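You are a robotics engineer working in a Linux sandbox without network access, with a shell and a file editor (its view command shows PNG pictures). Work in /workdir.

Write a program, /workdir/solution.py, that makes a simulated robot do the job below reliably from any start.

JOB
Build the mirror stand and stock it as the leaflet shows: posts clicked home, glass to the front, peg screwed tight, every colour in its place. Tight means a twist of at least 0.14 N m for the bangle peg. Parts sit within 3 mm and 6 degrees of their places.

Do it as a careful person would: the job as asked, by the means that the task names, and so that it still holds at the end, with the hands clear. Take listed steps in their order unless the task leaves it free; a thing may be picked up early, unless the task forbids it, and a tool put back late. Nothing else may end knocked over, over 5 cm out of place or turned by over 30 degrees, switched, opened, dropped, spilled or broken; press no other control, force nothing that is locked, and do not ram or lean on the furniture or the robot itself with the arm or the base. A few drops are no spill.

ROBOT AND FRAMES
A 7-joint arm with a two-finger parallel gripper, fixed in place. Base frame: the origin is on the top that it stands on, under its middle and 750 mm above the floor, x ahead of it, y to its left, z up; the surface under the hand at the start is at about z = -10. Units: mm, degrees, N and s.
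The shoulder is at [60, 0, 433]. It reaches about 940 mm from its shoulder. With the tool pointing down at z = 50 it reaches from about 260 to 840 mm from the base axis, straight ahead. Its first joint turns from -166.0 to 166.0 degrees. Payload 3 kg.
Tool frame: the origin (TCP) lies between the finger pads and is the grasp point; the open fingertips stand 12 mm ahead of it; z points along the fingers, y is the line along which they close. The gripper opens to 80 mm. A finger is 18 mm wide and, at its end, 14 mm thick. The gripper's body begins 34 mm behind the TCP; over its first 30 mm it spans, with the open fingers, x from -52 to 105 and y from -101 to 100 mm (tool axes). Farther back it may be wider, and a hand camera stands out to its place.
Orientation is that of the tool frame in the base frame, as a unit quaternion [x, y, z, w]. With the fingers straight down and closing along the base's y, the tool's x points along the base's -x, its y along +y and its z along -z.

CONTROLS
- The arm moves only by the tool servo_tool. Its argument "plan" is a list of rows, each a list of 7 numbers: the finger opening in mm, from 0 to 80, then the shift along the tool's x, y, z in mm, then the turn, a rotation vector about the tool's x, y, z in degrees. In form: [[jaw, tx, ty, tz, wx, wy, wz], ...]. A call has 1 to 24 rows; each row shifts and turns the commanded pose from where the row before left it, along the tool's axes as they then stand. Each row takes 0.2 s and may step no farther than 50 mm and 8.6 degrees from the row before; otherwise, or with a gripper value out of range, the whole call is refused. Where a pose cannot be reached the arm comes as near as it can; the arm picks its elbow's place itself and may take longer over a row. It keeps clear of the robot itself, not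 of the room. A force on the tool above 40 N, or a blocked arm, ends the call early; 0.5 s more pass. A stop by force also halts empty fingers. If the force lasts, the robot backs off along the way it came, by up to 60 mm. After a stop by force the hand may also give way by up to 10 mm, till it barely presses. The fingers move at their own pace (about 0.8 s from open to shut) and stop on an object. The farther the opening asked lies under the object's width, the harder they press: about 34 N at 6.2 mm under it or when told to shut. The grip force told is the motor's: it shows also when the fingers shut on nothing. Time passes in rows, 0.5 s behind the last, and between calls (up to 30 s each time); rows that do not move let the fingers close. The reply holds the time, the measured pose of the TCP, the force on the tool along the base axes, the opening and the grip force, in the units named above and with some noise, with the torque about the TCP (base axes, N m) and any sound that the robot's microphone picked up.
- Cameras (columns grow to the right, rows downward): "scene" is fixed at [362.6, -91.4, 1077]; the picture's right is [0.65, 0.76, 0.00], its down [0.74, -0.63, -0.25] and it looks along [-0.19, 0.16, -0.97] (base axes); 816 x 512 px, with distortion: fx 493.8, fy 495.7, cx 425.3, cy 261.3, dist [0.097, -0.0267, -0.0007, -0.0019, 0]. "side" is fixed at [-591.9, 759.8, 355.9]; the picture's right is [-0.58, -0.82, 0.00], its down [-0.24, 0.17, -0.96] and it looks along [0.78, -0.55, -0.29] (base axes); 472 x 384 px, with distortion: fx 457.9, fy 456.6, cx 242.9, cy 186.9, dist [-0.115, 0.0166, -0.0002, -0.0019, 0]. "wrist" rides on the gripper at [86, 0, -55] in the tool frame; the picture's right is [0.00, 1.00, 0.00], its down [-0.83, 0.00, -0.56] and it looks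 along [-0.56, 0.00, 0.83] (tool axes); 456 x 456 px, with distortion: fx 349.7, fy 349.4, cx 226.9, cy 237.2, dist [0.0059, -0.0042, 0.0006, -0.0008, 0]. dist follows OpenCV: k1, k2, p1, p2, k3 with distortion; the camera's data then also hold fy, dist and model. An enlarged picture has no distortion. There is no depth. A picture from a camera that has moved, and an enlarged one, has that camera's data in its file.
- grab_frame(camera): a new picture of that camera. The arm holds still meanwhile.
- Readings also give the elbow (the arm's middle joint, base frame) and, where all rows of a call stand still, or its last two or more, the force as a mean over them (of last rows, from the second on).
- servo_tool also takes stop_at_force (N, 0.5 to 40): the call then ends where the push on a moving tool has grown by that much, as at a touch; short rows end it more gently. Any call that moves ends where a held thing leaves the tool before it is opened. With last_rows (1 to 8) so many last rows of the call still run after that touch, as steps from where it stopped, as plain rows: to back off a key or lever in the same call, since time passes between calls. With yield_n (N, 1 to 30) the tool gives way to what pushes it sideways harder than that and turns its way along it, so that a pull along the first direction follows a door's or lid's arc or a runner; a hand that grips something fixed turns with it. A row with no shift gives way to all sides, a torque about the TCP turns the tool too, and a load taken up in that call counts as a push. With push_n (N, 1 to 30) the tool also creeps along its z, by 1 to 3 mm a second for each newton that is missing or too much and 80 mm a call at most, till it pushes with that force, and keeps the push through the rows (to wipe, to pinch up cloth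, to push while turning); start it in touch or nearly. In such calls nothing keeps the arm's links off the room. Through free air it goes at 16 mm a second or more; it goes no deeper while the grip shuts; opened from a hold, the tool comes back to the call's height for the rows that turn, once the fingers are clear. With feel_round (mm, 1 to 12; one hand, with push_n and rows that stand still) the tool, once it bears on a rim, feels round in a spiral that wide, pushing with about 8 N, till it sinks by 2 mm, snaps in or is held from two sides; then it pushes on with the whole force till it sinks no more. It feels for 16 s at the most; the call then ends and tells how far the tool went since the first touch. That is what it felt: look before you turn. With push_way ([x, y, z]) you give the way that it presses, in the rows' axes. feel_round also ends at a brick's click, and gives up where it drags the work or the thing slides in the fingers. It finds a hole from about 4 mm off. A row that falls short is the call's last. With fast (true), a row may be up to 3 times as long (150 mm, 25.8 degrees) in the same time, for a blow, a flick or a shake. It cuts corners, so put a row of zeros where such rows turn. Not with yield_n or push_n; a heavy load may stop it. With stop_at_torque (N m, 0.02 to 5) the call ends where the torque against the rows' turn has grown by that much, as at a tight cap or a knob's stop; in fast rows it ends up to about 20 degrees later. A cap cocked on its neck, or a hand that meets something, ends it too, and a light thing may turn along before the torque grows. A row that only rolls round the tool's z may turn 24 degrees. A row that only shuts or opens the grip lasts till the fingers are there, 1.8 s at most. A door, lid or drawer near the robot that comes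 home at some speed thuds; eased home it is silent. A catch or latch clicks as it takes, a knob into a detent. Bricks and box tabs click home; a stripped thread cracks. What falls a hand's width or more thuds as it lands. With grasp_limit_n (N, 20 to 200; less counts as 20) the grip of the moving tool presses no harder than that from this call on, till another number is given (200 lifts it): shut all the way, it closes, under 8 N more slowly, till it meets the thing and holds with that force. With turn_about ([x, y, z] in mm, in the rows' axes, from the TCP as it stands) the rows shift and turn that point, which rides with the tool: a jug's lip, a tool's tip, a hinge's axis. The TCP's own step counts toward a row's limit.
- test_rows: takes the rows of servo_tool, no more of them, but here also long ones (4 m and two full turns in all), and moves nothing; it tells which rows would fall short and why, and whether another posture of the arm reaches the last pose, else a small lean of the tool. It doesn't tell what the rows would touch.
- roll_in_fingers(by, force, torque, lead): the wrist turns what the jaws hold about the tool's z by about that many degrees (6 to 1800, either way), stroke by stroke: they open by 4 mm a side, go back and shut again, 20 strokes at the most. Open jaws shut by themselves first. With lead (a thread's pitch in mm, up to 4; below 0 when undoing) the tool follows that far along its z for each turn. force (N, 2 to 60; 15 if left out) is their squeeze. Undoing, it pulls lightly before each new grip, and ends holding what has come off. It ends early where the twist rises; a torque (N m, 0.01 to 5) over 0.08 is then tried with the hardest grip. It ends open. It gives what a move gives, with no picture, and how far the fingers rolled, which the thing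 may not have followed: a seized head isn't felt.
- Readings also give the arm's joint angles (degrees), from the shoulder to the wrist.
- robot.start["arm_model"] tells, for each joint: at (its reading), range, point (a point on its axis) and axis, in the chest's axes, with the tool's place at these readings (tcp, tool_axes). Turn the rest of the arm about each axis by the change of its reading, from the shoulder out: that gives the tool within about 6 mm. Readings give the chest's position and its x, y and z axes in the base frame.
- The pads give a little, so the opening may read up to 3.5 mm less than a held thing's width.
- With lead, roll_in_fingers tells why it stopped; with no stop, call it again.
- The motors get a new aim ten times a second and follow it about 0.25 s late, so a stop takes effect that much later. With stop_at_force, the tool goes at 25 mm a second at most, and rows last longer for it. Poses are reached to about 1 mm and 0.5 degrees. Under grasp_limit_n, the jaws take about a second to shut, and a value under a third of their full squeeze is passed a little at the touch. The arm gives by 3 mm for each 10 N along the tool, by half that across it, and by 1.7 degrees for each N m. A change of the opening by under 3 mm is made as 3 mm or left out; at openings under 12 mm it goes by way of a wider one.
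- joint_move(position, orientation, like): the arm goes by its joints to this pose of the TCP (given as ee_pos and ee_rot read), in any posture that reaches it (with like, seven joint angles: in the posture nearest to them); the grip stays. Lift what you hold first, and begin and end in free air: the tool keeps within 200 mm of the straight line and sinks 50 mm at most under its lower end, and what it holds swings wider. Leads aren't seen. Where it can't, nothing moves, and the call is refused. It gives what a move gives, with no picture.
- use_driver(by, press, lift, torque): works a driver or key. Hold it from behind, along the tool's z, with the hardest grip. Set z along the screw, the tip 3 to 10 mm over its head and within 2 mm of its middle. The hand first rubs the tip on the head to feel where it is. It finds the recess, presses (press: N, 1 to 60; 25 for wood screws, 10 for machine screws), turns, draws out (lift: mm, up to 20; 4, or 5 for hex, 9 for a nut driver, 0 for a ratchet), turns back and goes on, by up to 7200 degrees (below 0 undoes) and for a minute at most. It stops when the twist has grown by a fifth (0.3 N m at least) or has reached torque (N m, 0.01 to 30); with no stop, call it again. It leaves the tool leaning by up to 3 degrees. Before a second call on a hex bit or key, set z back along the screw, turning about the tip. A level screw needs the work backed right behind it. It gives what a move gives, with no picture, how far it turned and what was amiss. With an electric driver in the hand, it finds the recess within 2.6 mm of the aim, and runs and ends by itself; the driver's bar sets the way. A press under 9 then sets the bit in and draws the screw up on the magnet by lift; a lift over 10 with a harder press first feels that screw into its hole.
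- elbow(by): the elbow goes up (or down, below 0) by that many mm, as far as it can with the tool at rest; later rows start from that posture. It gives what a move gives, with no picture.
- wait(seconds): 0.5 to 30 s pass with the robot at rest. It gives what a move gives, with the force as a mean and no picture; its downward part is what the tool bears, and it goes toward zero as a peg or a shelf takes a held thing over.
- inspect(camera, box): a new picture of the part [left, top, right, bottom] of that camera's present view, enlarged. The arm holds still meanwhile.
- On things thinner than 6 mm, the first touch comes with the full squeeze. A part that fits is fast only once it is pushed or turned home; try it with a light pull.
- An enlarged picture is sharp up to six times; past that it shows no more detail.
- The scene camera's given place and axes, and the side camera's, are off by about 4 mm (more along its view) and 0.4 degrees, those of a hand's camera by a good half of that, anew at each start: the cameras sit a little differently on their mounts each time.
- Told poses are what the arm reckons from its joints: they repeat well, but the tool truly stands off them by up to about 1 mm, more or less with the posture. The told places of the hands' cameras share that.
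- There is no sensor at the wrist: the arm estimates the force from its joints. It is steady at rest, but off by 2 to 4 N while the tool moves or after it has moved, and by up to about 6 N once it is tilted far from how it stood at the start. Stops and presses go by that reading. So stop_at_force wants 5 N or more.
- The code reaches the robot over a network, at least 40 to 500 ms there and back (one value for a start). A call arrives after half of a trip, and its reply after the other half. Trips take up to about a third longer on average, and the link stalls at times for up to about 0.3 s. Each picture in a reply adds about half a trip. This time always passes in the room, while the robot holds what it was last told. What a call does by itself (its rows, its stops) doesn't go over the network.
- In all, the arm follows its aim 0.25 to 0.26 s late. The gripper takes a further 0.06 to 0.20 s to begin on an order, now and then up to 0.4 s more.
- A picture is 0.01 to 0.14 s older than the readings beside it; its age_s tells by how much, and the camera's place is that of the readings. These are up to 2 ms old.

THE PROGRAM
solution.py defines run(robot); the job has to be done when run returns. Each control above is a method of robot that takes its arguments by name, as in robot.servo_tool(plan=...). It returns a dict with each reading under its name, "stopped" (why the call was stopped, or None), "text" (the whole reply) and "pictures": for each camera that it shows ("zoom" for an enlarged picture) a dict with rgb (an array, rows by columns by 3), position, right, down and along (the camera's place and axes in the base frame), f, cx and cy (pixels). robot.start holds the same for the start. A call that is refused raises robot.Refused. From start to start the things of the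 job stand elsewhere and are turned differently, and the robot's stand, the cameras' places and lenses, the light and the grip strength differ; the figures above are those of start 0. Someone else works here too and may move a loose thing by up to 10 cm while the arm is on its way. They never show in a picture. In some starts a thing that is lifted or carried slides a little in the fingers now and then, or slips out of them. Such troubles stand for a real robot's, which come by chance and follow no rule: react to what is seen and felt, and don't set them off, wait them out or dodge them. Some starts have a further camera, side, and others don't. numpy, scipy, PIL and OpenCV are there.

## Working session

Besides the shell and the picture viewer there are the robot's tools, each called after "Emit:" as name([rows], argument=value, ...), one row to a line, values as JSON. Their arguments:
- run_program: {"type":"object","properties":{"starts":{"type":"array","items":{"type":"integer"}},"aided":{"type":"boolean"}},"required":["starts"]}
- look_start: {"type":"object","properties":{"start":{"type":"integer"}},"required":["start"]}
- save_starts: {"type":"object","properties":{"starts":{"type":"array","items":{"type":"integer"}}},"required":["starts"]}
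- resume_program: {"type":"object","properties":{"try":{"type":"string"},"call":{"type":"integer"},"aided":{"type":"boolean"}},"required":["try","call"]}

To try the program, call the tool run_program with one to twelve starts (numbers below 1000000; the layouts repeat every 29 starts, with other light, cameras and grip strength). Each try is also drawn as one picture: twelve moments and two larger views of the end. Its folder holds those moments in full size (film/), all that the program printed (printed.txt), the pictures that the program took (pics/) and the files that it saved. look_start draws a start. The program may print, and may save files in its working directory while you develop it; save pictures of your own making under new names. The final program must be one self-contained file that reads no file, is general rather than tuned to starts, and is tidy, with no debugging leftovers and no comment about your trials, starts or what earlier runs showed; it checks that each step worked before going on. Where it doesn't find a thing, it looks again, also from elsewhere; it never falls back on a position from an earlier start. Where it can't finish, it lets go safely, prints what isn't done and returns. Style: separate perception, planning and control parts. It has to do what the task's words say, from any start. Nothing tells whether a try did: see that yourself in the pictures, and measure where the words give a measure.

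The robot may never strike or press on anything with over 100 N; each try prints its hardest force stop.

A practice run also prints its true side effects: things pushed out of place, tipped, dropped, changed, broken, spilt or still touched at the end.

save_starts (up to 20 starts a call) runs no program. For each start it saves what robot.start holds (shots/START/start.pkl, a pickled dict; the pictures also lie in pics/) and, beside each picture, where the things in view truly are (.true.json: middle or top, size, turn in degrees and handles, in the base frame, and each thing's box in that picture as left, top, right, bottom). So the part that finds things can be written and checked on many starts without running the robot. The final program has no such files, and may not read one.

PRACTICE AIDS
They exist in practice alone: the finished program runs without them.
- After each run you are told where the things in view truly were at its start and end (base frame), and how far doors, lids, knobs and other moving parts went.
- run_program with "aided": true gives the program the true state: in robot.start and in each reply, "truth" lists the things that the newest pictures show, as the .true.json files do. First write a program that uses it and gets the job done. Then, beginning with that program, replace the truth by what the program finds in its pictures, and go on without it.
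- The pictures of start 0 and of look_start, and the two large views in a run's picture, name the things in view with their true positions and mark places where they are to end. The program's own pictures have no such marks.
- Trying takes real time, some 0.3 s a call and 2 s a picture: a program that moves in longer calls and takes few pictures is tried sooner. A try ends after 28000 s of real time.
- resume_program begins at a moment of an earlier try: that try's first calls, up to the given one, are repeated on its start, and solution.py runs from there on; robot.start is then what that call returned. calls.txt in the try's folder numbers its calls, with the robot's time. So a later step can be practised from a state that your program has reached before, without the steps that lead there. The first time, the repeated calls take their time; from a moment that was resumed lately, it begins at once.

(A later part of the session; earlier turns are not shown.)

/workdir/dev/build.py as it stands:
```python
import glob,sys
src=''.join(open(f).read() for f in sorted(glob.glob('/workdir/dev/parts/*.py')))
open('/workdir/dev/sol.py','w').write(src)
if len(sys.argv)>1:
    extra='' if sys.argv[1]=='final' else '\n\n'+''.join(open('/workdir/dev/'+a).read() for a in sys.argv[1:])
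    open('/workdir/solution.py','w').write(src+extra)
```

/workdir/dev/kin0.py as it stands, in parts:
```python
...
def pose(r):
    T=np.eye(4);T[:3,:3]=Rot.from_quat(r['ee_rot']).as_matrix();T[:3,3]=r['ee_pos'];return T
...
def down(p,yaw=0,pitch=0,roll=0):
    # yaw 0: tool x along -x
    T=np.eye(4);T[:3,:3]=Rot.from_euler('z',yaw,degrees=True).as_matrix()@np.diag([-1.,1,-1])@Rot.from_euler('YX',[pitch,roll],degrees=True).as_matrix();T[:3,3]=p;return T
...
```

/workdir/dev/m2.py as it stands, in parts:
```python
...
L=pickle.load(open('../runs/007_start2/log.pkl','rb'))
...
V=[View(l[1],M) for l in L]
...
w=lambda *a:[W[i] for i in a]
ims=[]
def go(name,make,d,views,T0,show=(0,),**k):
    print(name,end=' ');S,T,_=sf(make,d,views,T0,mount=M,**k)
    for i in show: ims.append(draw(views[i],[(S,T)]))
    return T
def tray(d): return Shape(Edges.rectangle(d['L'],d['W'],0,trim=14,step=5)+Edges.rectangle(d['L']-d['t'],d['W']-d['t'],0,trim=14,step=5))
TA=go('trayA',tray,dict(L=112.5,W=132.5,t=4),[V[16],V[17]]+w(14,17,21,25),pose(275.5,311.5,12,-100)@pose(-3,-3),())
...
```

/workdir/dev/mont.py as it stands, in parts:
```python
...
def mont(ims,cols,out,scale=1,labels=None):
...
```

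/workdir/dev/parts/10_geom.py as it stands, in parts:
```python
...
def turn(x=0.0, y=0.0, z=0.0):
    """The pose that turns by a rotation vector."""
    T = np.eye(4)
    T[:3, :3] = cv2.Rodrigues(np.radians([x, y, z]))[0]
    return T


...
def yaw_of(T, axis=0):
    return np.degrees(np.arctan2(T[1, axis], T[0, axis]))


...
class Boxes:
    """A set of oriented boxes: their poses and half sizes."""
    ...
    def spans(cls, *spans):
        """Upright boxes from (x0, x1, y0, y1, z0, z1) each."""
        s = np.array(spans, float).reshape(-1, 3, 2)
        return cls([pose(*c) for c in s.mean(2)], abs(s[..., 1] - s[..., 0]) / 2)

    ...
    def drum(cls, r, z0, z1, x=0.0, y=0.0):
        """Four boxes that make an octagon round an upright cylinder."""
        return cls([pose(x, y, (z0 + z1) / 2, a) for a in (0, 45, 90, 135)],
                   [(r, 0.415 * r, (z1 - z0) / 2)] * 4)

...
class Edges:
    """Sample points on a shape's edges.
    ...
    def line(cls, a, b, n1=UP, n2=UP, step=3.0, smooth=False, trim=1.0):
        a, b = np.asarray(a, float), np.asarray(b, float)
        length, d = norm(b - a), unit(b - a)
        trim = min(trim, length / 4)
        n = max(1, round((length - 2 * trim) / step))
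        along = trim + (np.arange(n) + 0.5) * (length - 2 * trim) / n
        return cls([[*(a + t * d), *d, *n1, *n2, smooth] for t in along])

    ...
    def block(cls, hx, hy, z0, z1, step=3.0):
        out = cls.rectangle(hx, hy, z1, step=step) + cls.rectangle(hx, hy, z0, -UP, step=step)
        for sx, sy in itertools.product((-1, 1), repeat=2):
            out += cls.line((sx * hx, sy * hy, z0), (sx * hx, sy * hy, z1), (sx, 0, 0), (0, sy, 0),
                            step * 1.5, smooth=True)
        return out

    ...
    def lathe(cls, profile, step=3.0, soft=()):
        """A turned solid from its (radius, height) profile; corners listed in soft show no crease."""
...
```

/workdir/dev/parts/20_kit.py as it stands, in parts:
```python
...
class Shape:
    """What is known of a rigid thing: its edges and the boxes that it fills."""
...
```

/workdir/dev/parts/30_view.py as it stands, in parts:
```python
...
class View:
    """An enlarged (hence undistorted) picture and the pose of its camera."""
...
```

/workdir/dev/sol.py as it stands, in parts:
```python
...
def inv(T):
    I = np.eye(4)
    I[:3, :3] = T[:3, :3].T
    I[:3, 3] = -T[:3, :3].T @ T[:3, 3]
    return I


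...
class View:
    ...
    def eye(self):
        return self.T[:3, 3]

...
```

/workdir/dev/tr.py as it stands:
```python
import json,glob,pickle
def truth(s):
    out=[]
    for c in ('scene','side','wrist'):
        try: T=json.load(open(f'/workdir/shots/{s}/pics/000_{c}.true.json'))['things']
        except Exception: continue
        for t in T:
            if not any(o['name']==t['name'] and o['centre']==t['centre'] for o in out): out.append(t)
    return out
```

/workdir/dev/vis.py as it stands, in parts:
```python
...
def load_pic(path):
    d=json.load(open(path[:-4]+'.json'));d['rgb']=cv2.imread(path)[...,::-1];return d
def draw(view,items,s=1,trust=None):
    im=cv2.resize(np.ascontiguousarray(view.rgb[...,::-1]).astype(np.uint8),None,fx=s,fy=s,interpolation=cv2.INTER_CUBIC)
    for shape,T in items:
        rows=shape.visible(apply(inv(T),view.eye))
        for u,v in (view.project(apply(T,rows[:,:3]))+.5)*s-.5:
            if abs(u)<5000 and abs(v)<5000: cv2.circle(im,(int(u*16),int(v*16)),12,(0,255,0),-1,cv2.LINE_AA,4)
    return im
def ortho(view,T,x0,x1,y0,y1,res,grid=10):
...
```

View /workdir/dev/v/a.png

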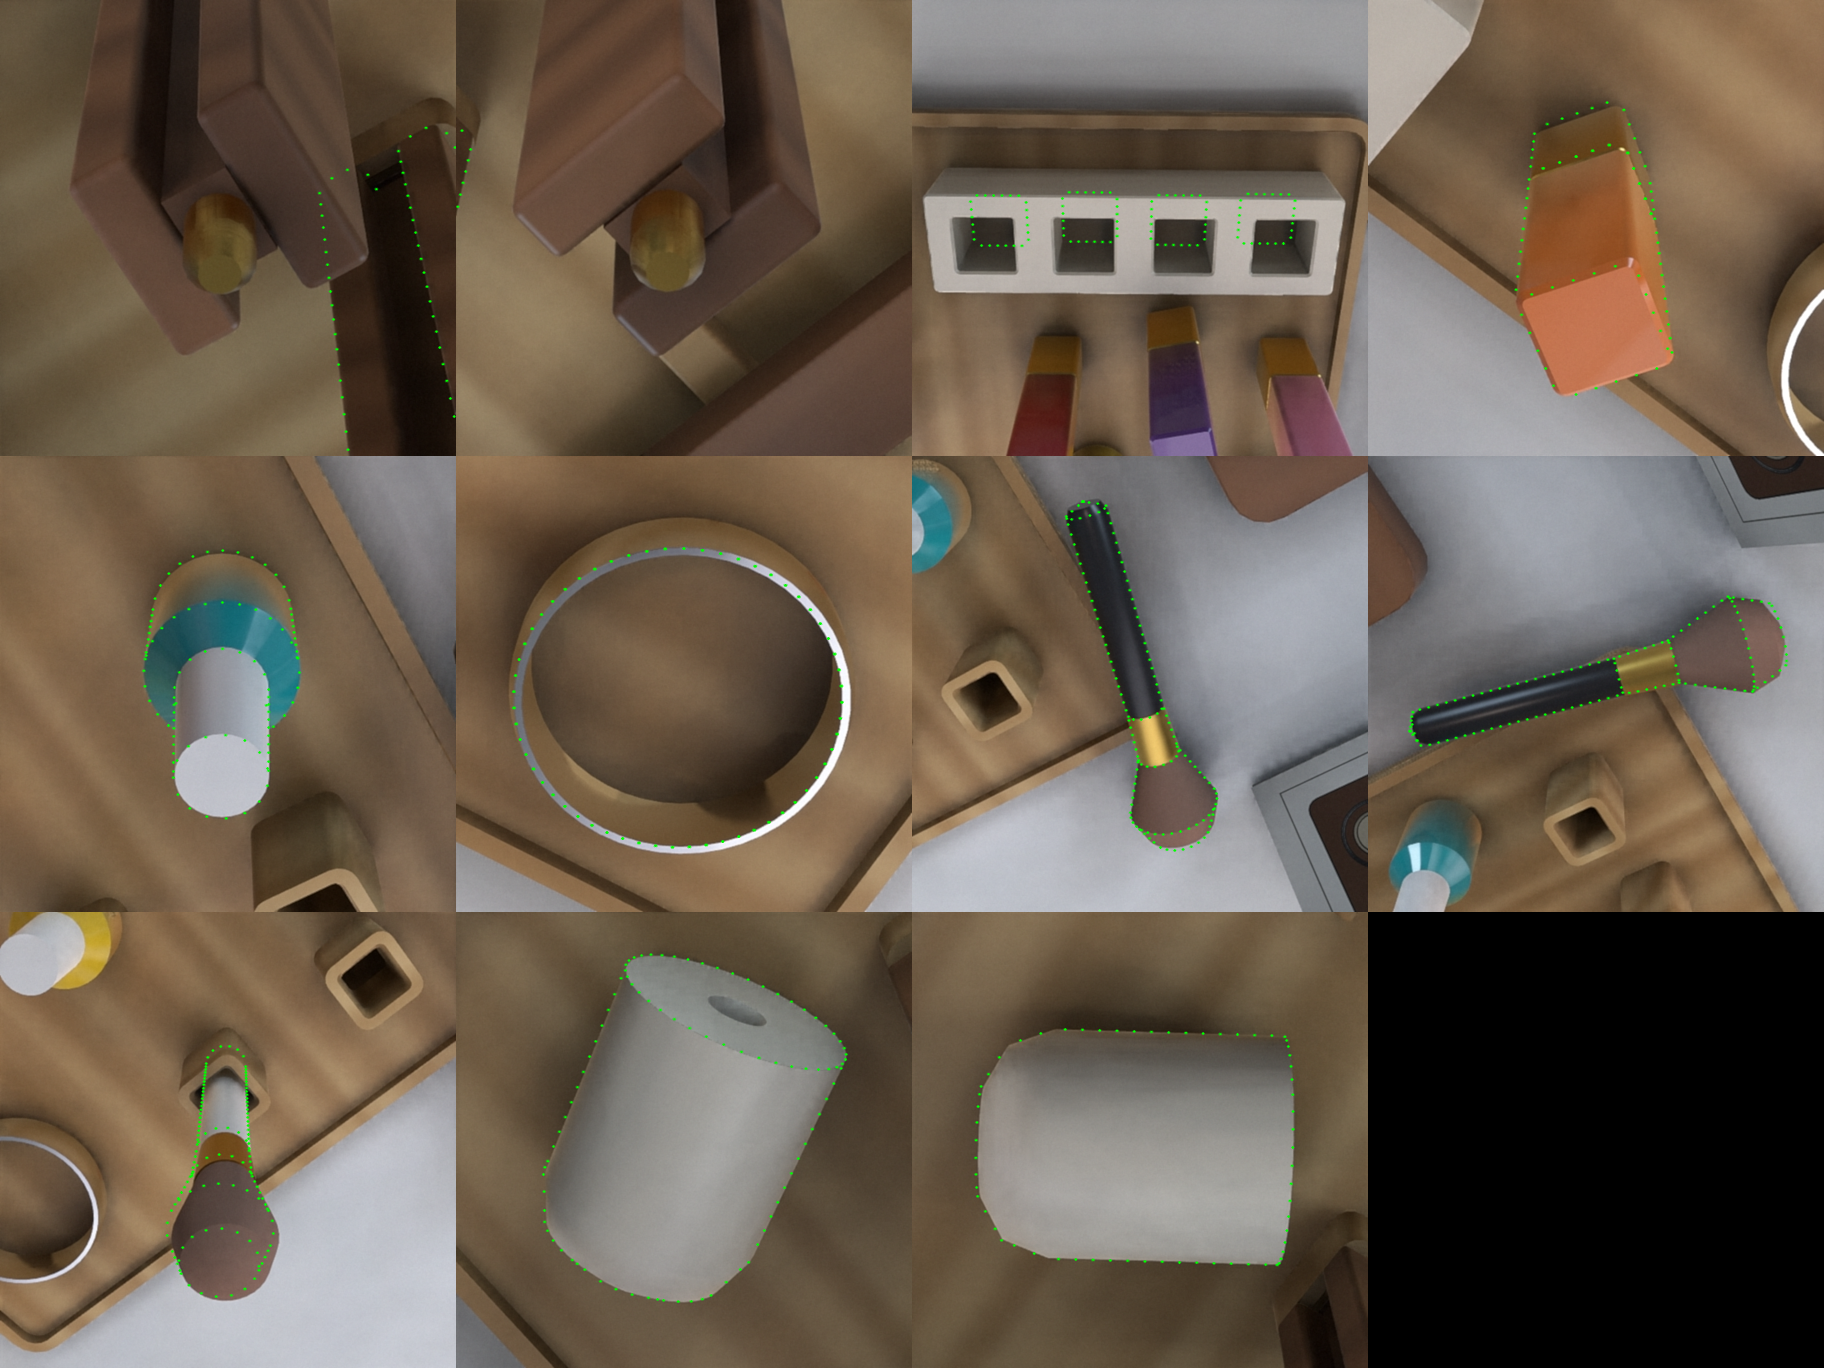

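```bash
cd /workdir/dev; cat > m3.py <<'E'
exec(open('m2.py').read().split("def tray")[0])
from kin0 import down
FZ=(3,3,3,1e-3,1e-3,2)
def post(d):
    E=Edges();B=Boxes()
    for s in (1,-1):
        E+=Edges.block(d['a'],d['t']/2,14,138).at(pose(0,s*(d['b']-d['t']/2)));B+=Boxes.spans((-11,11,s*11,s*(11-d['t']),14,138))
    E+=Edges.lathe([(d['r'],138),(d['r'],d['h1']),(d['r2'],d['h2'])],1.5)+Edges.line((d['web'],-3,138),(d['web'],3,138),step=1)+Edges.line((-d['web'],-3,138),(-d['web'],3,138),step=1)
    return Shape(E,B+Boxes.spans((-5,5,-5,5,14,138))+Boxes.drum(3.6,137,147))
T=go('post',post,dict(a=11,b=11,t=7.5,r=3,h1=146,r2=2,h2=148,web=5.5),w(4,7,25),pose(268.5,313.5,6,-100),(0,1),free_pose=FZ,reach=2)
def tool_of(v):
    C=np.eye(4);a=np.arctan2(.5622,.827);C[:3,:3]=np.array([[0,1,0],[-np.cos(a),0,-np.sin(a)],[-np.sin(a),0,np.cos(a)]]).T;C[:3,3]=[84.9,-.8,-54.4]
    return v.told@inv(C)
def fing(d):
    E=Edges()
    for s in (1,-1):
        y0,y1,y2=s*43.5,s*d['y1'],s*d['y2']
        for a,b in (((9,y0,d['zt']),(9,y1,d['zt'])),((9,y0,d['zb']),(9,y1,d['zb'])),((9,y1,11),(9,y1,-7)),((9,y2,11),(9,y2,-7)),((d['xb'],s*41,d['zb']),(d['xb'],s*49,d['zb'])),((-8,s*d['y3'],d['zb']),(7,s*d['y3'],d['zb']))): E+=Edges.line(a,b,(1,0,0),(1,0,0),.7,trim=.5)
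    return Shape(E)
go('fing',fing,dict(zt=12,zb=-9,y1=51,y2=54,xb=-9,y3=50),[V[14],V[15]],tool_of(V[14]),(0,1),free_pose=[1e-3,1,1e-3,1e-3,1e-3,1e-3],reach=3)
H=Boxes.spans((-21,21,-101,100,-60,-34),(-25,25,-104,102,-100,-60),(-53,-27,-14,14,-102,-52),(-44,44,-44,44,-145,-98),(-32,32,0,92,-135,-98))+Boxes([pose(94,0,-66)@turn(y=-34.2),pose(55,0,-85)@turn(y=-22)],[(14,14,14),(36,5,5)])
import kin0
for i,y in ((80,-80),(83,-35),(87,55),(92,145)):
    v=View(load_pic('../runs/006_start2/pics/%03d_zoom.png'%i))
    E=Edges()
    for T,h in zip(H.T,H.half): E+=Edges.block(h[0],h[1],-h[2],h[2]).at(T)
    ims.append(draw(v,[(Shape(E,H),down([330,-330,250],y))]))
mont(ims,4,'v/a.png')
for i in (25,26):
    v=View(L[i][1]);P=kin0.pose(L[i][2]);d=(P[:3,3]-v.eye);a=np.degrees(np.arctan2(d[1],d[0]))
    ims.append(ortho(v,pose(*P[:3,3],a-90)@turn(x=90),-30,30,-140,-95,.15,5));print(a,yaw_of(P))
mont(ims[-2:],2,'v/b.png')
E
python3 m3.py
```

```text
post pose [267.9  313.34   4.27] -99.62 rms 0.164 {'a': 10.49, 'b': 10.77, 't': 7.08, 'r': 3.48, 'h1': 145.86, 'r2': 2.09, 'h2': 149.84, 'web': 5.11}
fing pose [345.08 -14.73 253.19] 179.27 rms 0.097 {'zt': 9.44, 'zb': -7.64, 'y1': 49.02, 'y2': 53.84, 'xb': -11.16, 'y3': 50.67}
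65.93077283994474 179.65576283692192
65.8945829525057 -129.84193548836427
```

View /workdir/dev/v/a.png

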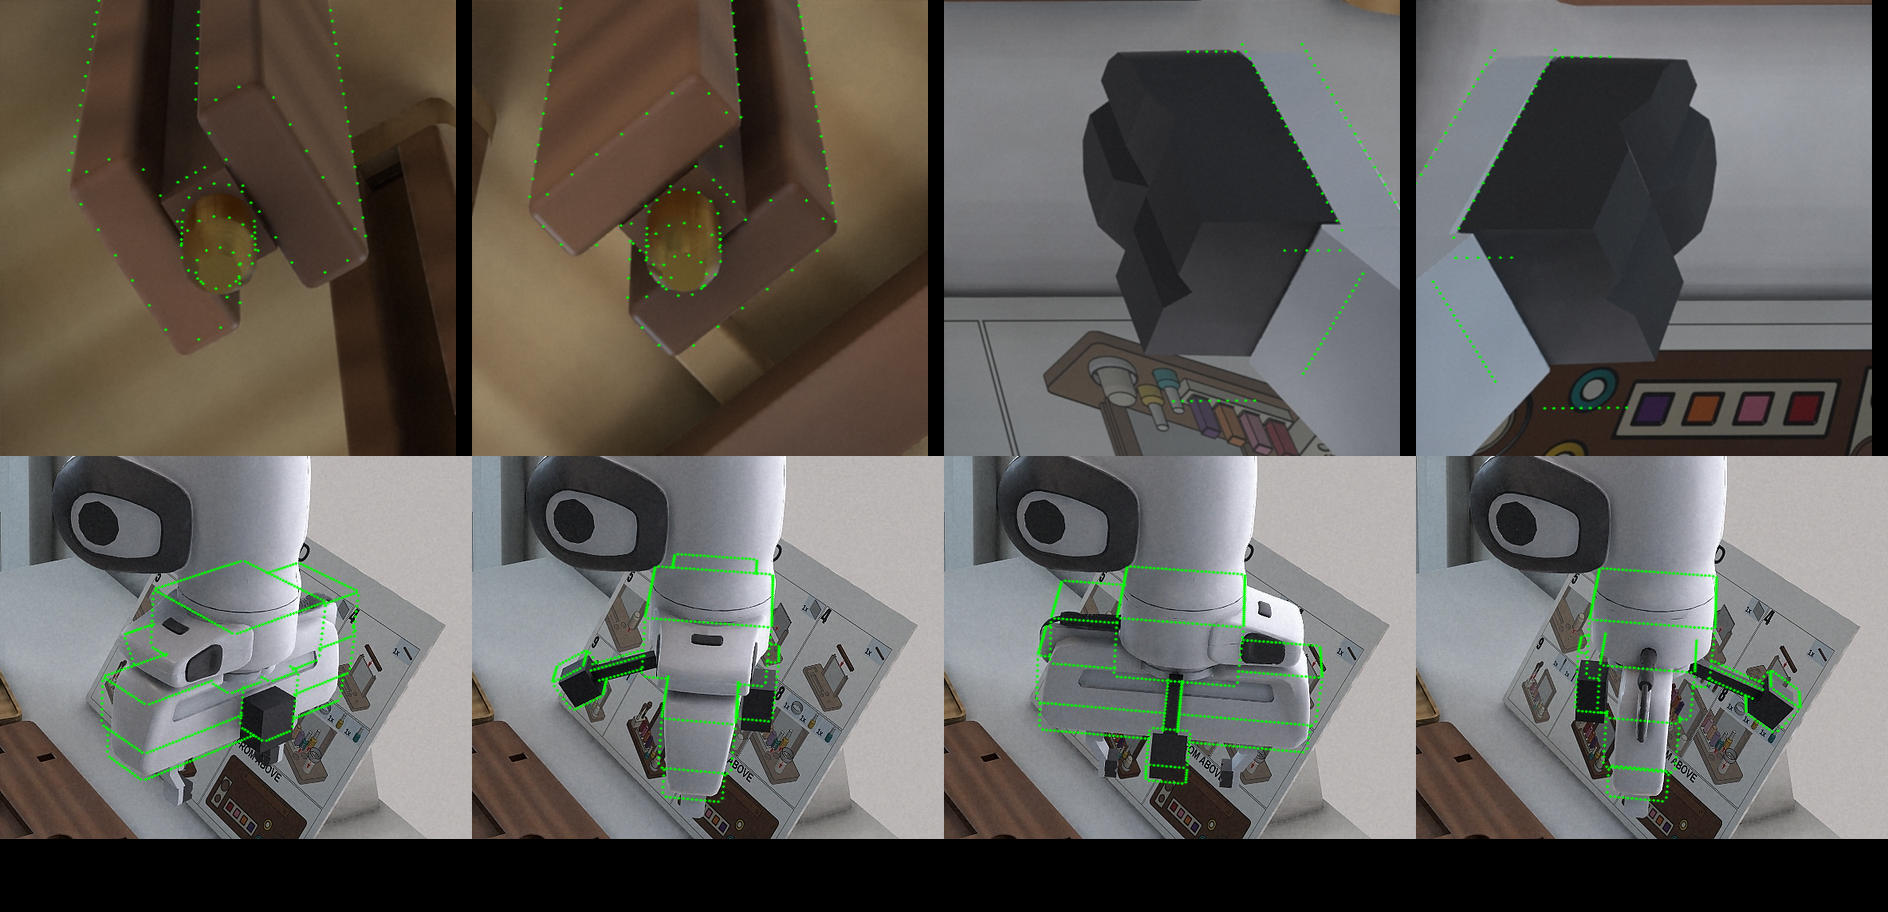

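View /workdir/dev/v/b.png

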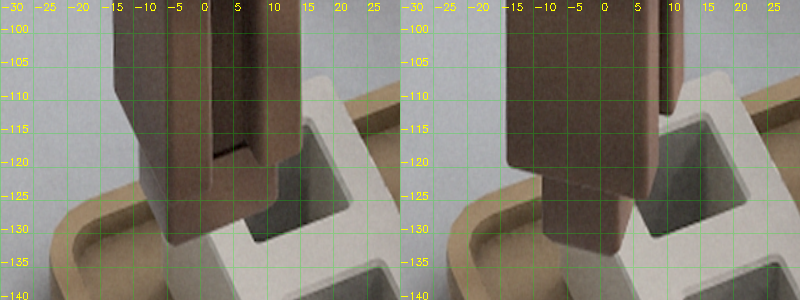

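```bash
cd /workdir/dev
cat > m4.py <<'E'
exec(open('m2.py').read().split("def tray")[0])
C=np.eye(4);a=np.arctan2(.5622,.827);C[:3,:3]=np.array([[0,1,0],[-np.cos(a),0,-np.sin(a)],[-np.sin(a),0,np.cos(a)]]).T;C[:3,3]=[84.9,-.8,-54.4]
def fing(d):
    E=Edges();a=d['a']
    for s in (1,-1):
        y0,y1,y2=s*43,s*d['y1'],s*d['y2']
        for p,q in (((a,s*41,d['zt']),(a,y1,d['zt'])),((a,s*41,d['zb']),(a,s*47,d['zb'])),((a,y1,9),(a,y1,-5)),((a,y2,9),(a,y2,-5)),((-a,s*41,d['zb']),(-a,s*47,d['zb'])),((-7,s*d['y3'],d['zb']),(6,s*d['y3'],d['zb']))): E+=Edges.line(p,q,(1,0,0),(1,0,0),.7,trim=.5)
    return Shape(E)
go('fing',fing,dict(a=8,zt=10,zb=-5,y1=49.5,y2=54,y3=48),[V[14],V[15]],V[14].told@inv(C),(0,1),free_pose=[1e-3,1,1e-3,1e-3,1e-3,1e-3],reach=1.5,fin=.15)
from tr import *
def sortho(p,z=10,res=5):
    X,Y=np.meshgrid(np.arange(-400,1000,res),np.arange(-900,900,res),indexing='ij')
    P=np.dstack([X,Y,0*X+z]).reshape(-1,3)-p['position'];q=P@np.c_[p['right'],p['down'],p['along']]
    uv=cv2.projectPoints(q.astype(float),np.zeros(3),np.zeros(3),np.array([[p['f'],0,p['cx']],[0,p['fy'],p['cy']],[0,0,1]]),p['dist'])[0].reshape(X.shape+(2,))
    return cv2.remap(p['rgb'].astype(np.float32),uv.astype(np.float32),None,1)
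for s in (0,2,3,4,5,7,11,17,22,28):
    p=pickle.load(open(f'../shots/{s}/start.pkl','rb'))['pictures']['scene']
    o=sortho(p);l=np.log(cv2.GaussianBlur(o,(0,0),.8)+6);ok=o.sum(2)>60
    c=np.dstack([l[...,0]-l[...,1],l[...,1]-l[...,2]]);c-=np.median(c[ok],0)
    im=np.clip(np.dstack([l[...,1]*15,c[...,1]*400,c[...,0]*500]),0,255).astype(np.uint8)
    ims.append(im)
mont(ims[:2],2,'v/b.png',.8)
mont(ims[2:],5,'v/a.png')
E
python3 m4.py
```

```text
fing pose [345.08 -14.75 253.19] 179.27 rms 0.051 {'a': 8.83, 'zt': 9.56, 'zb': -5.4, 'y1': 49.14, 'y2': 53.94, 'y3': 48.2}
```

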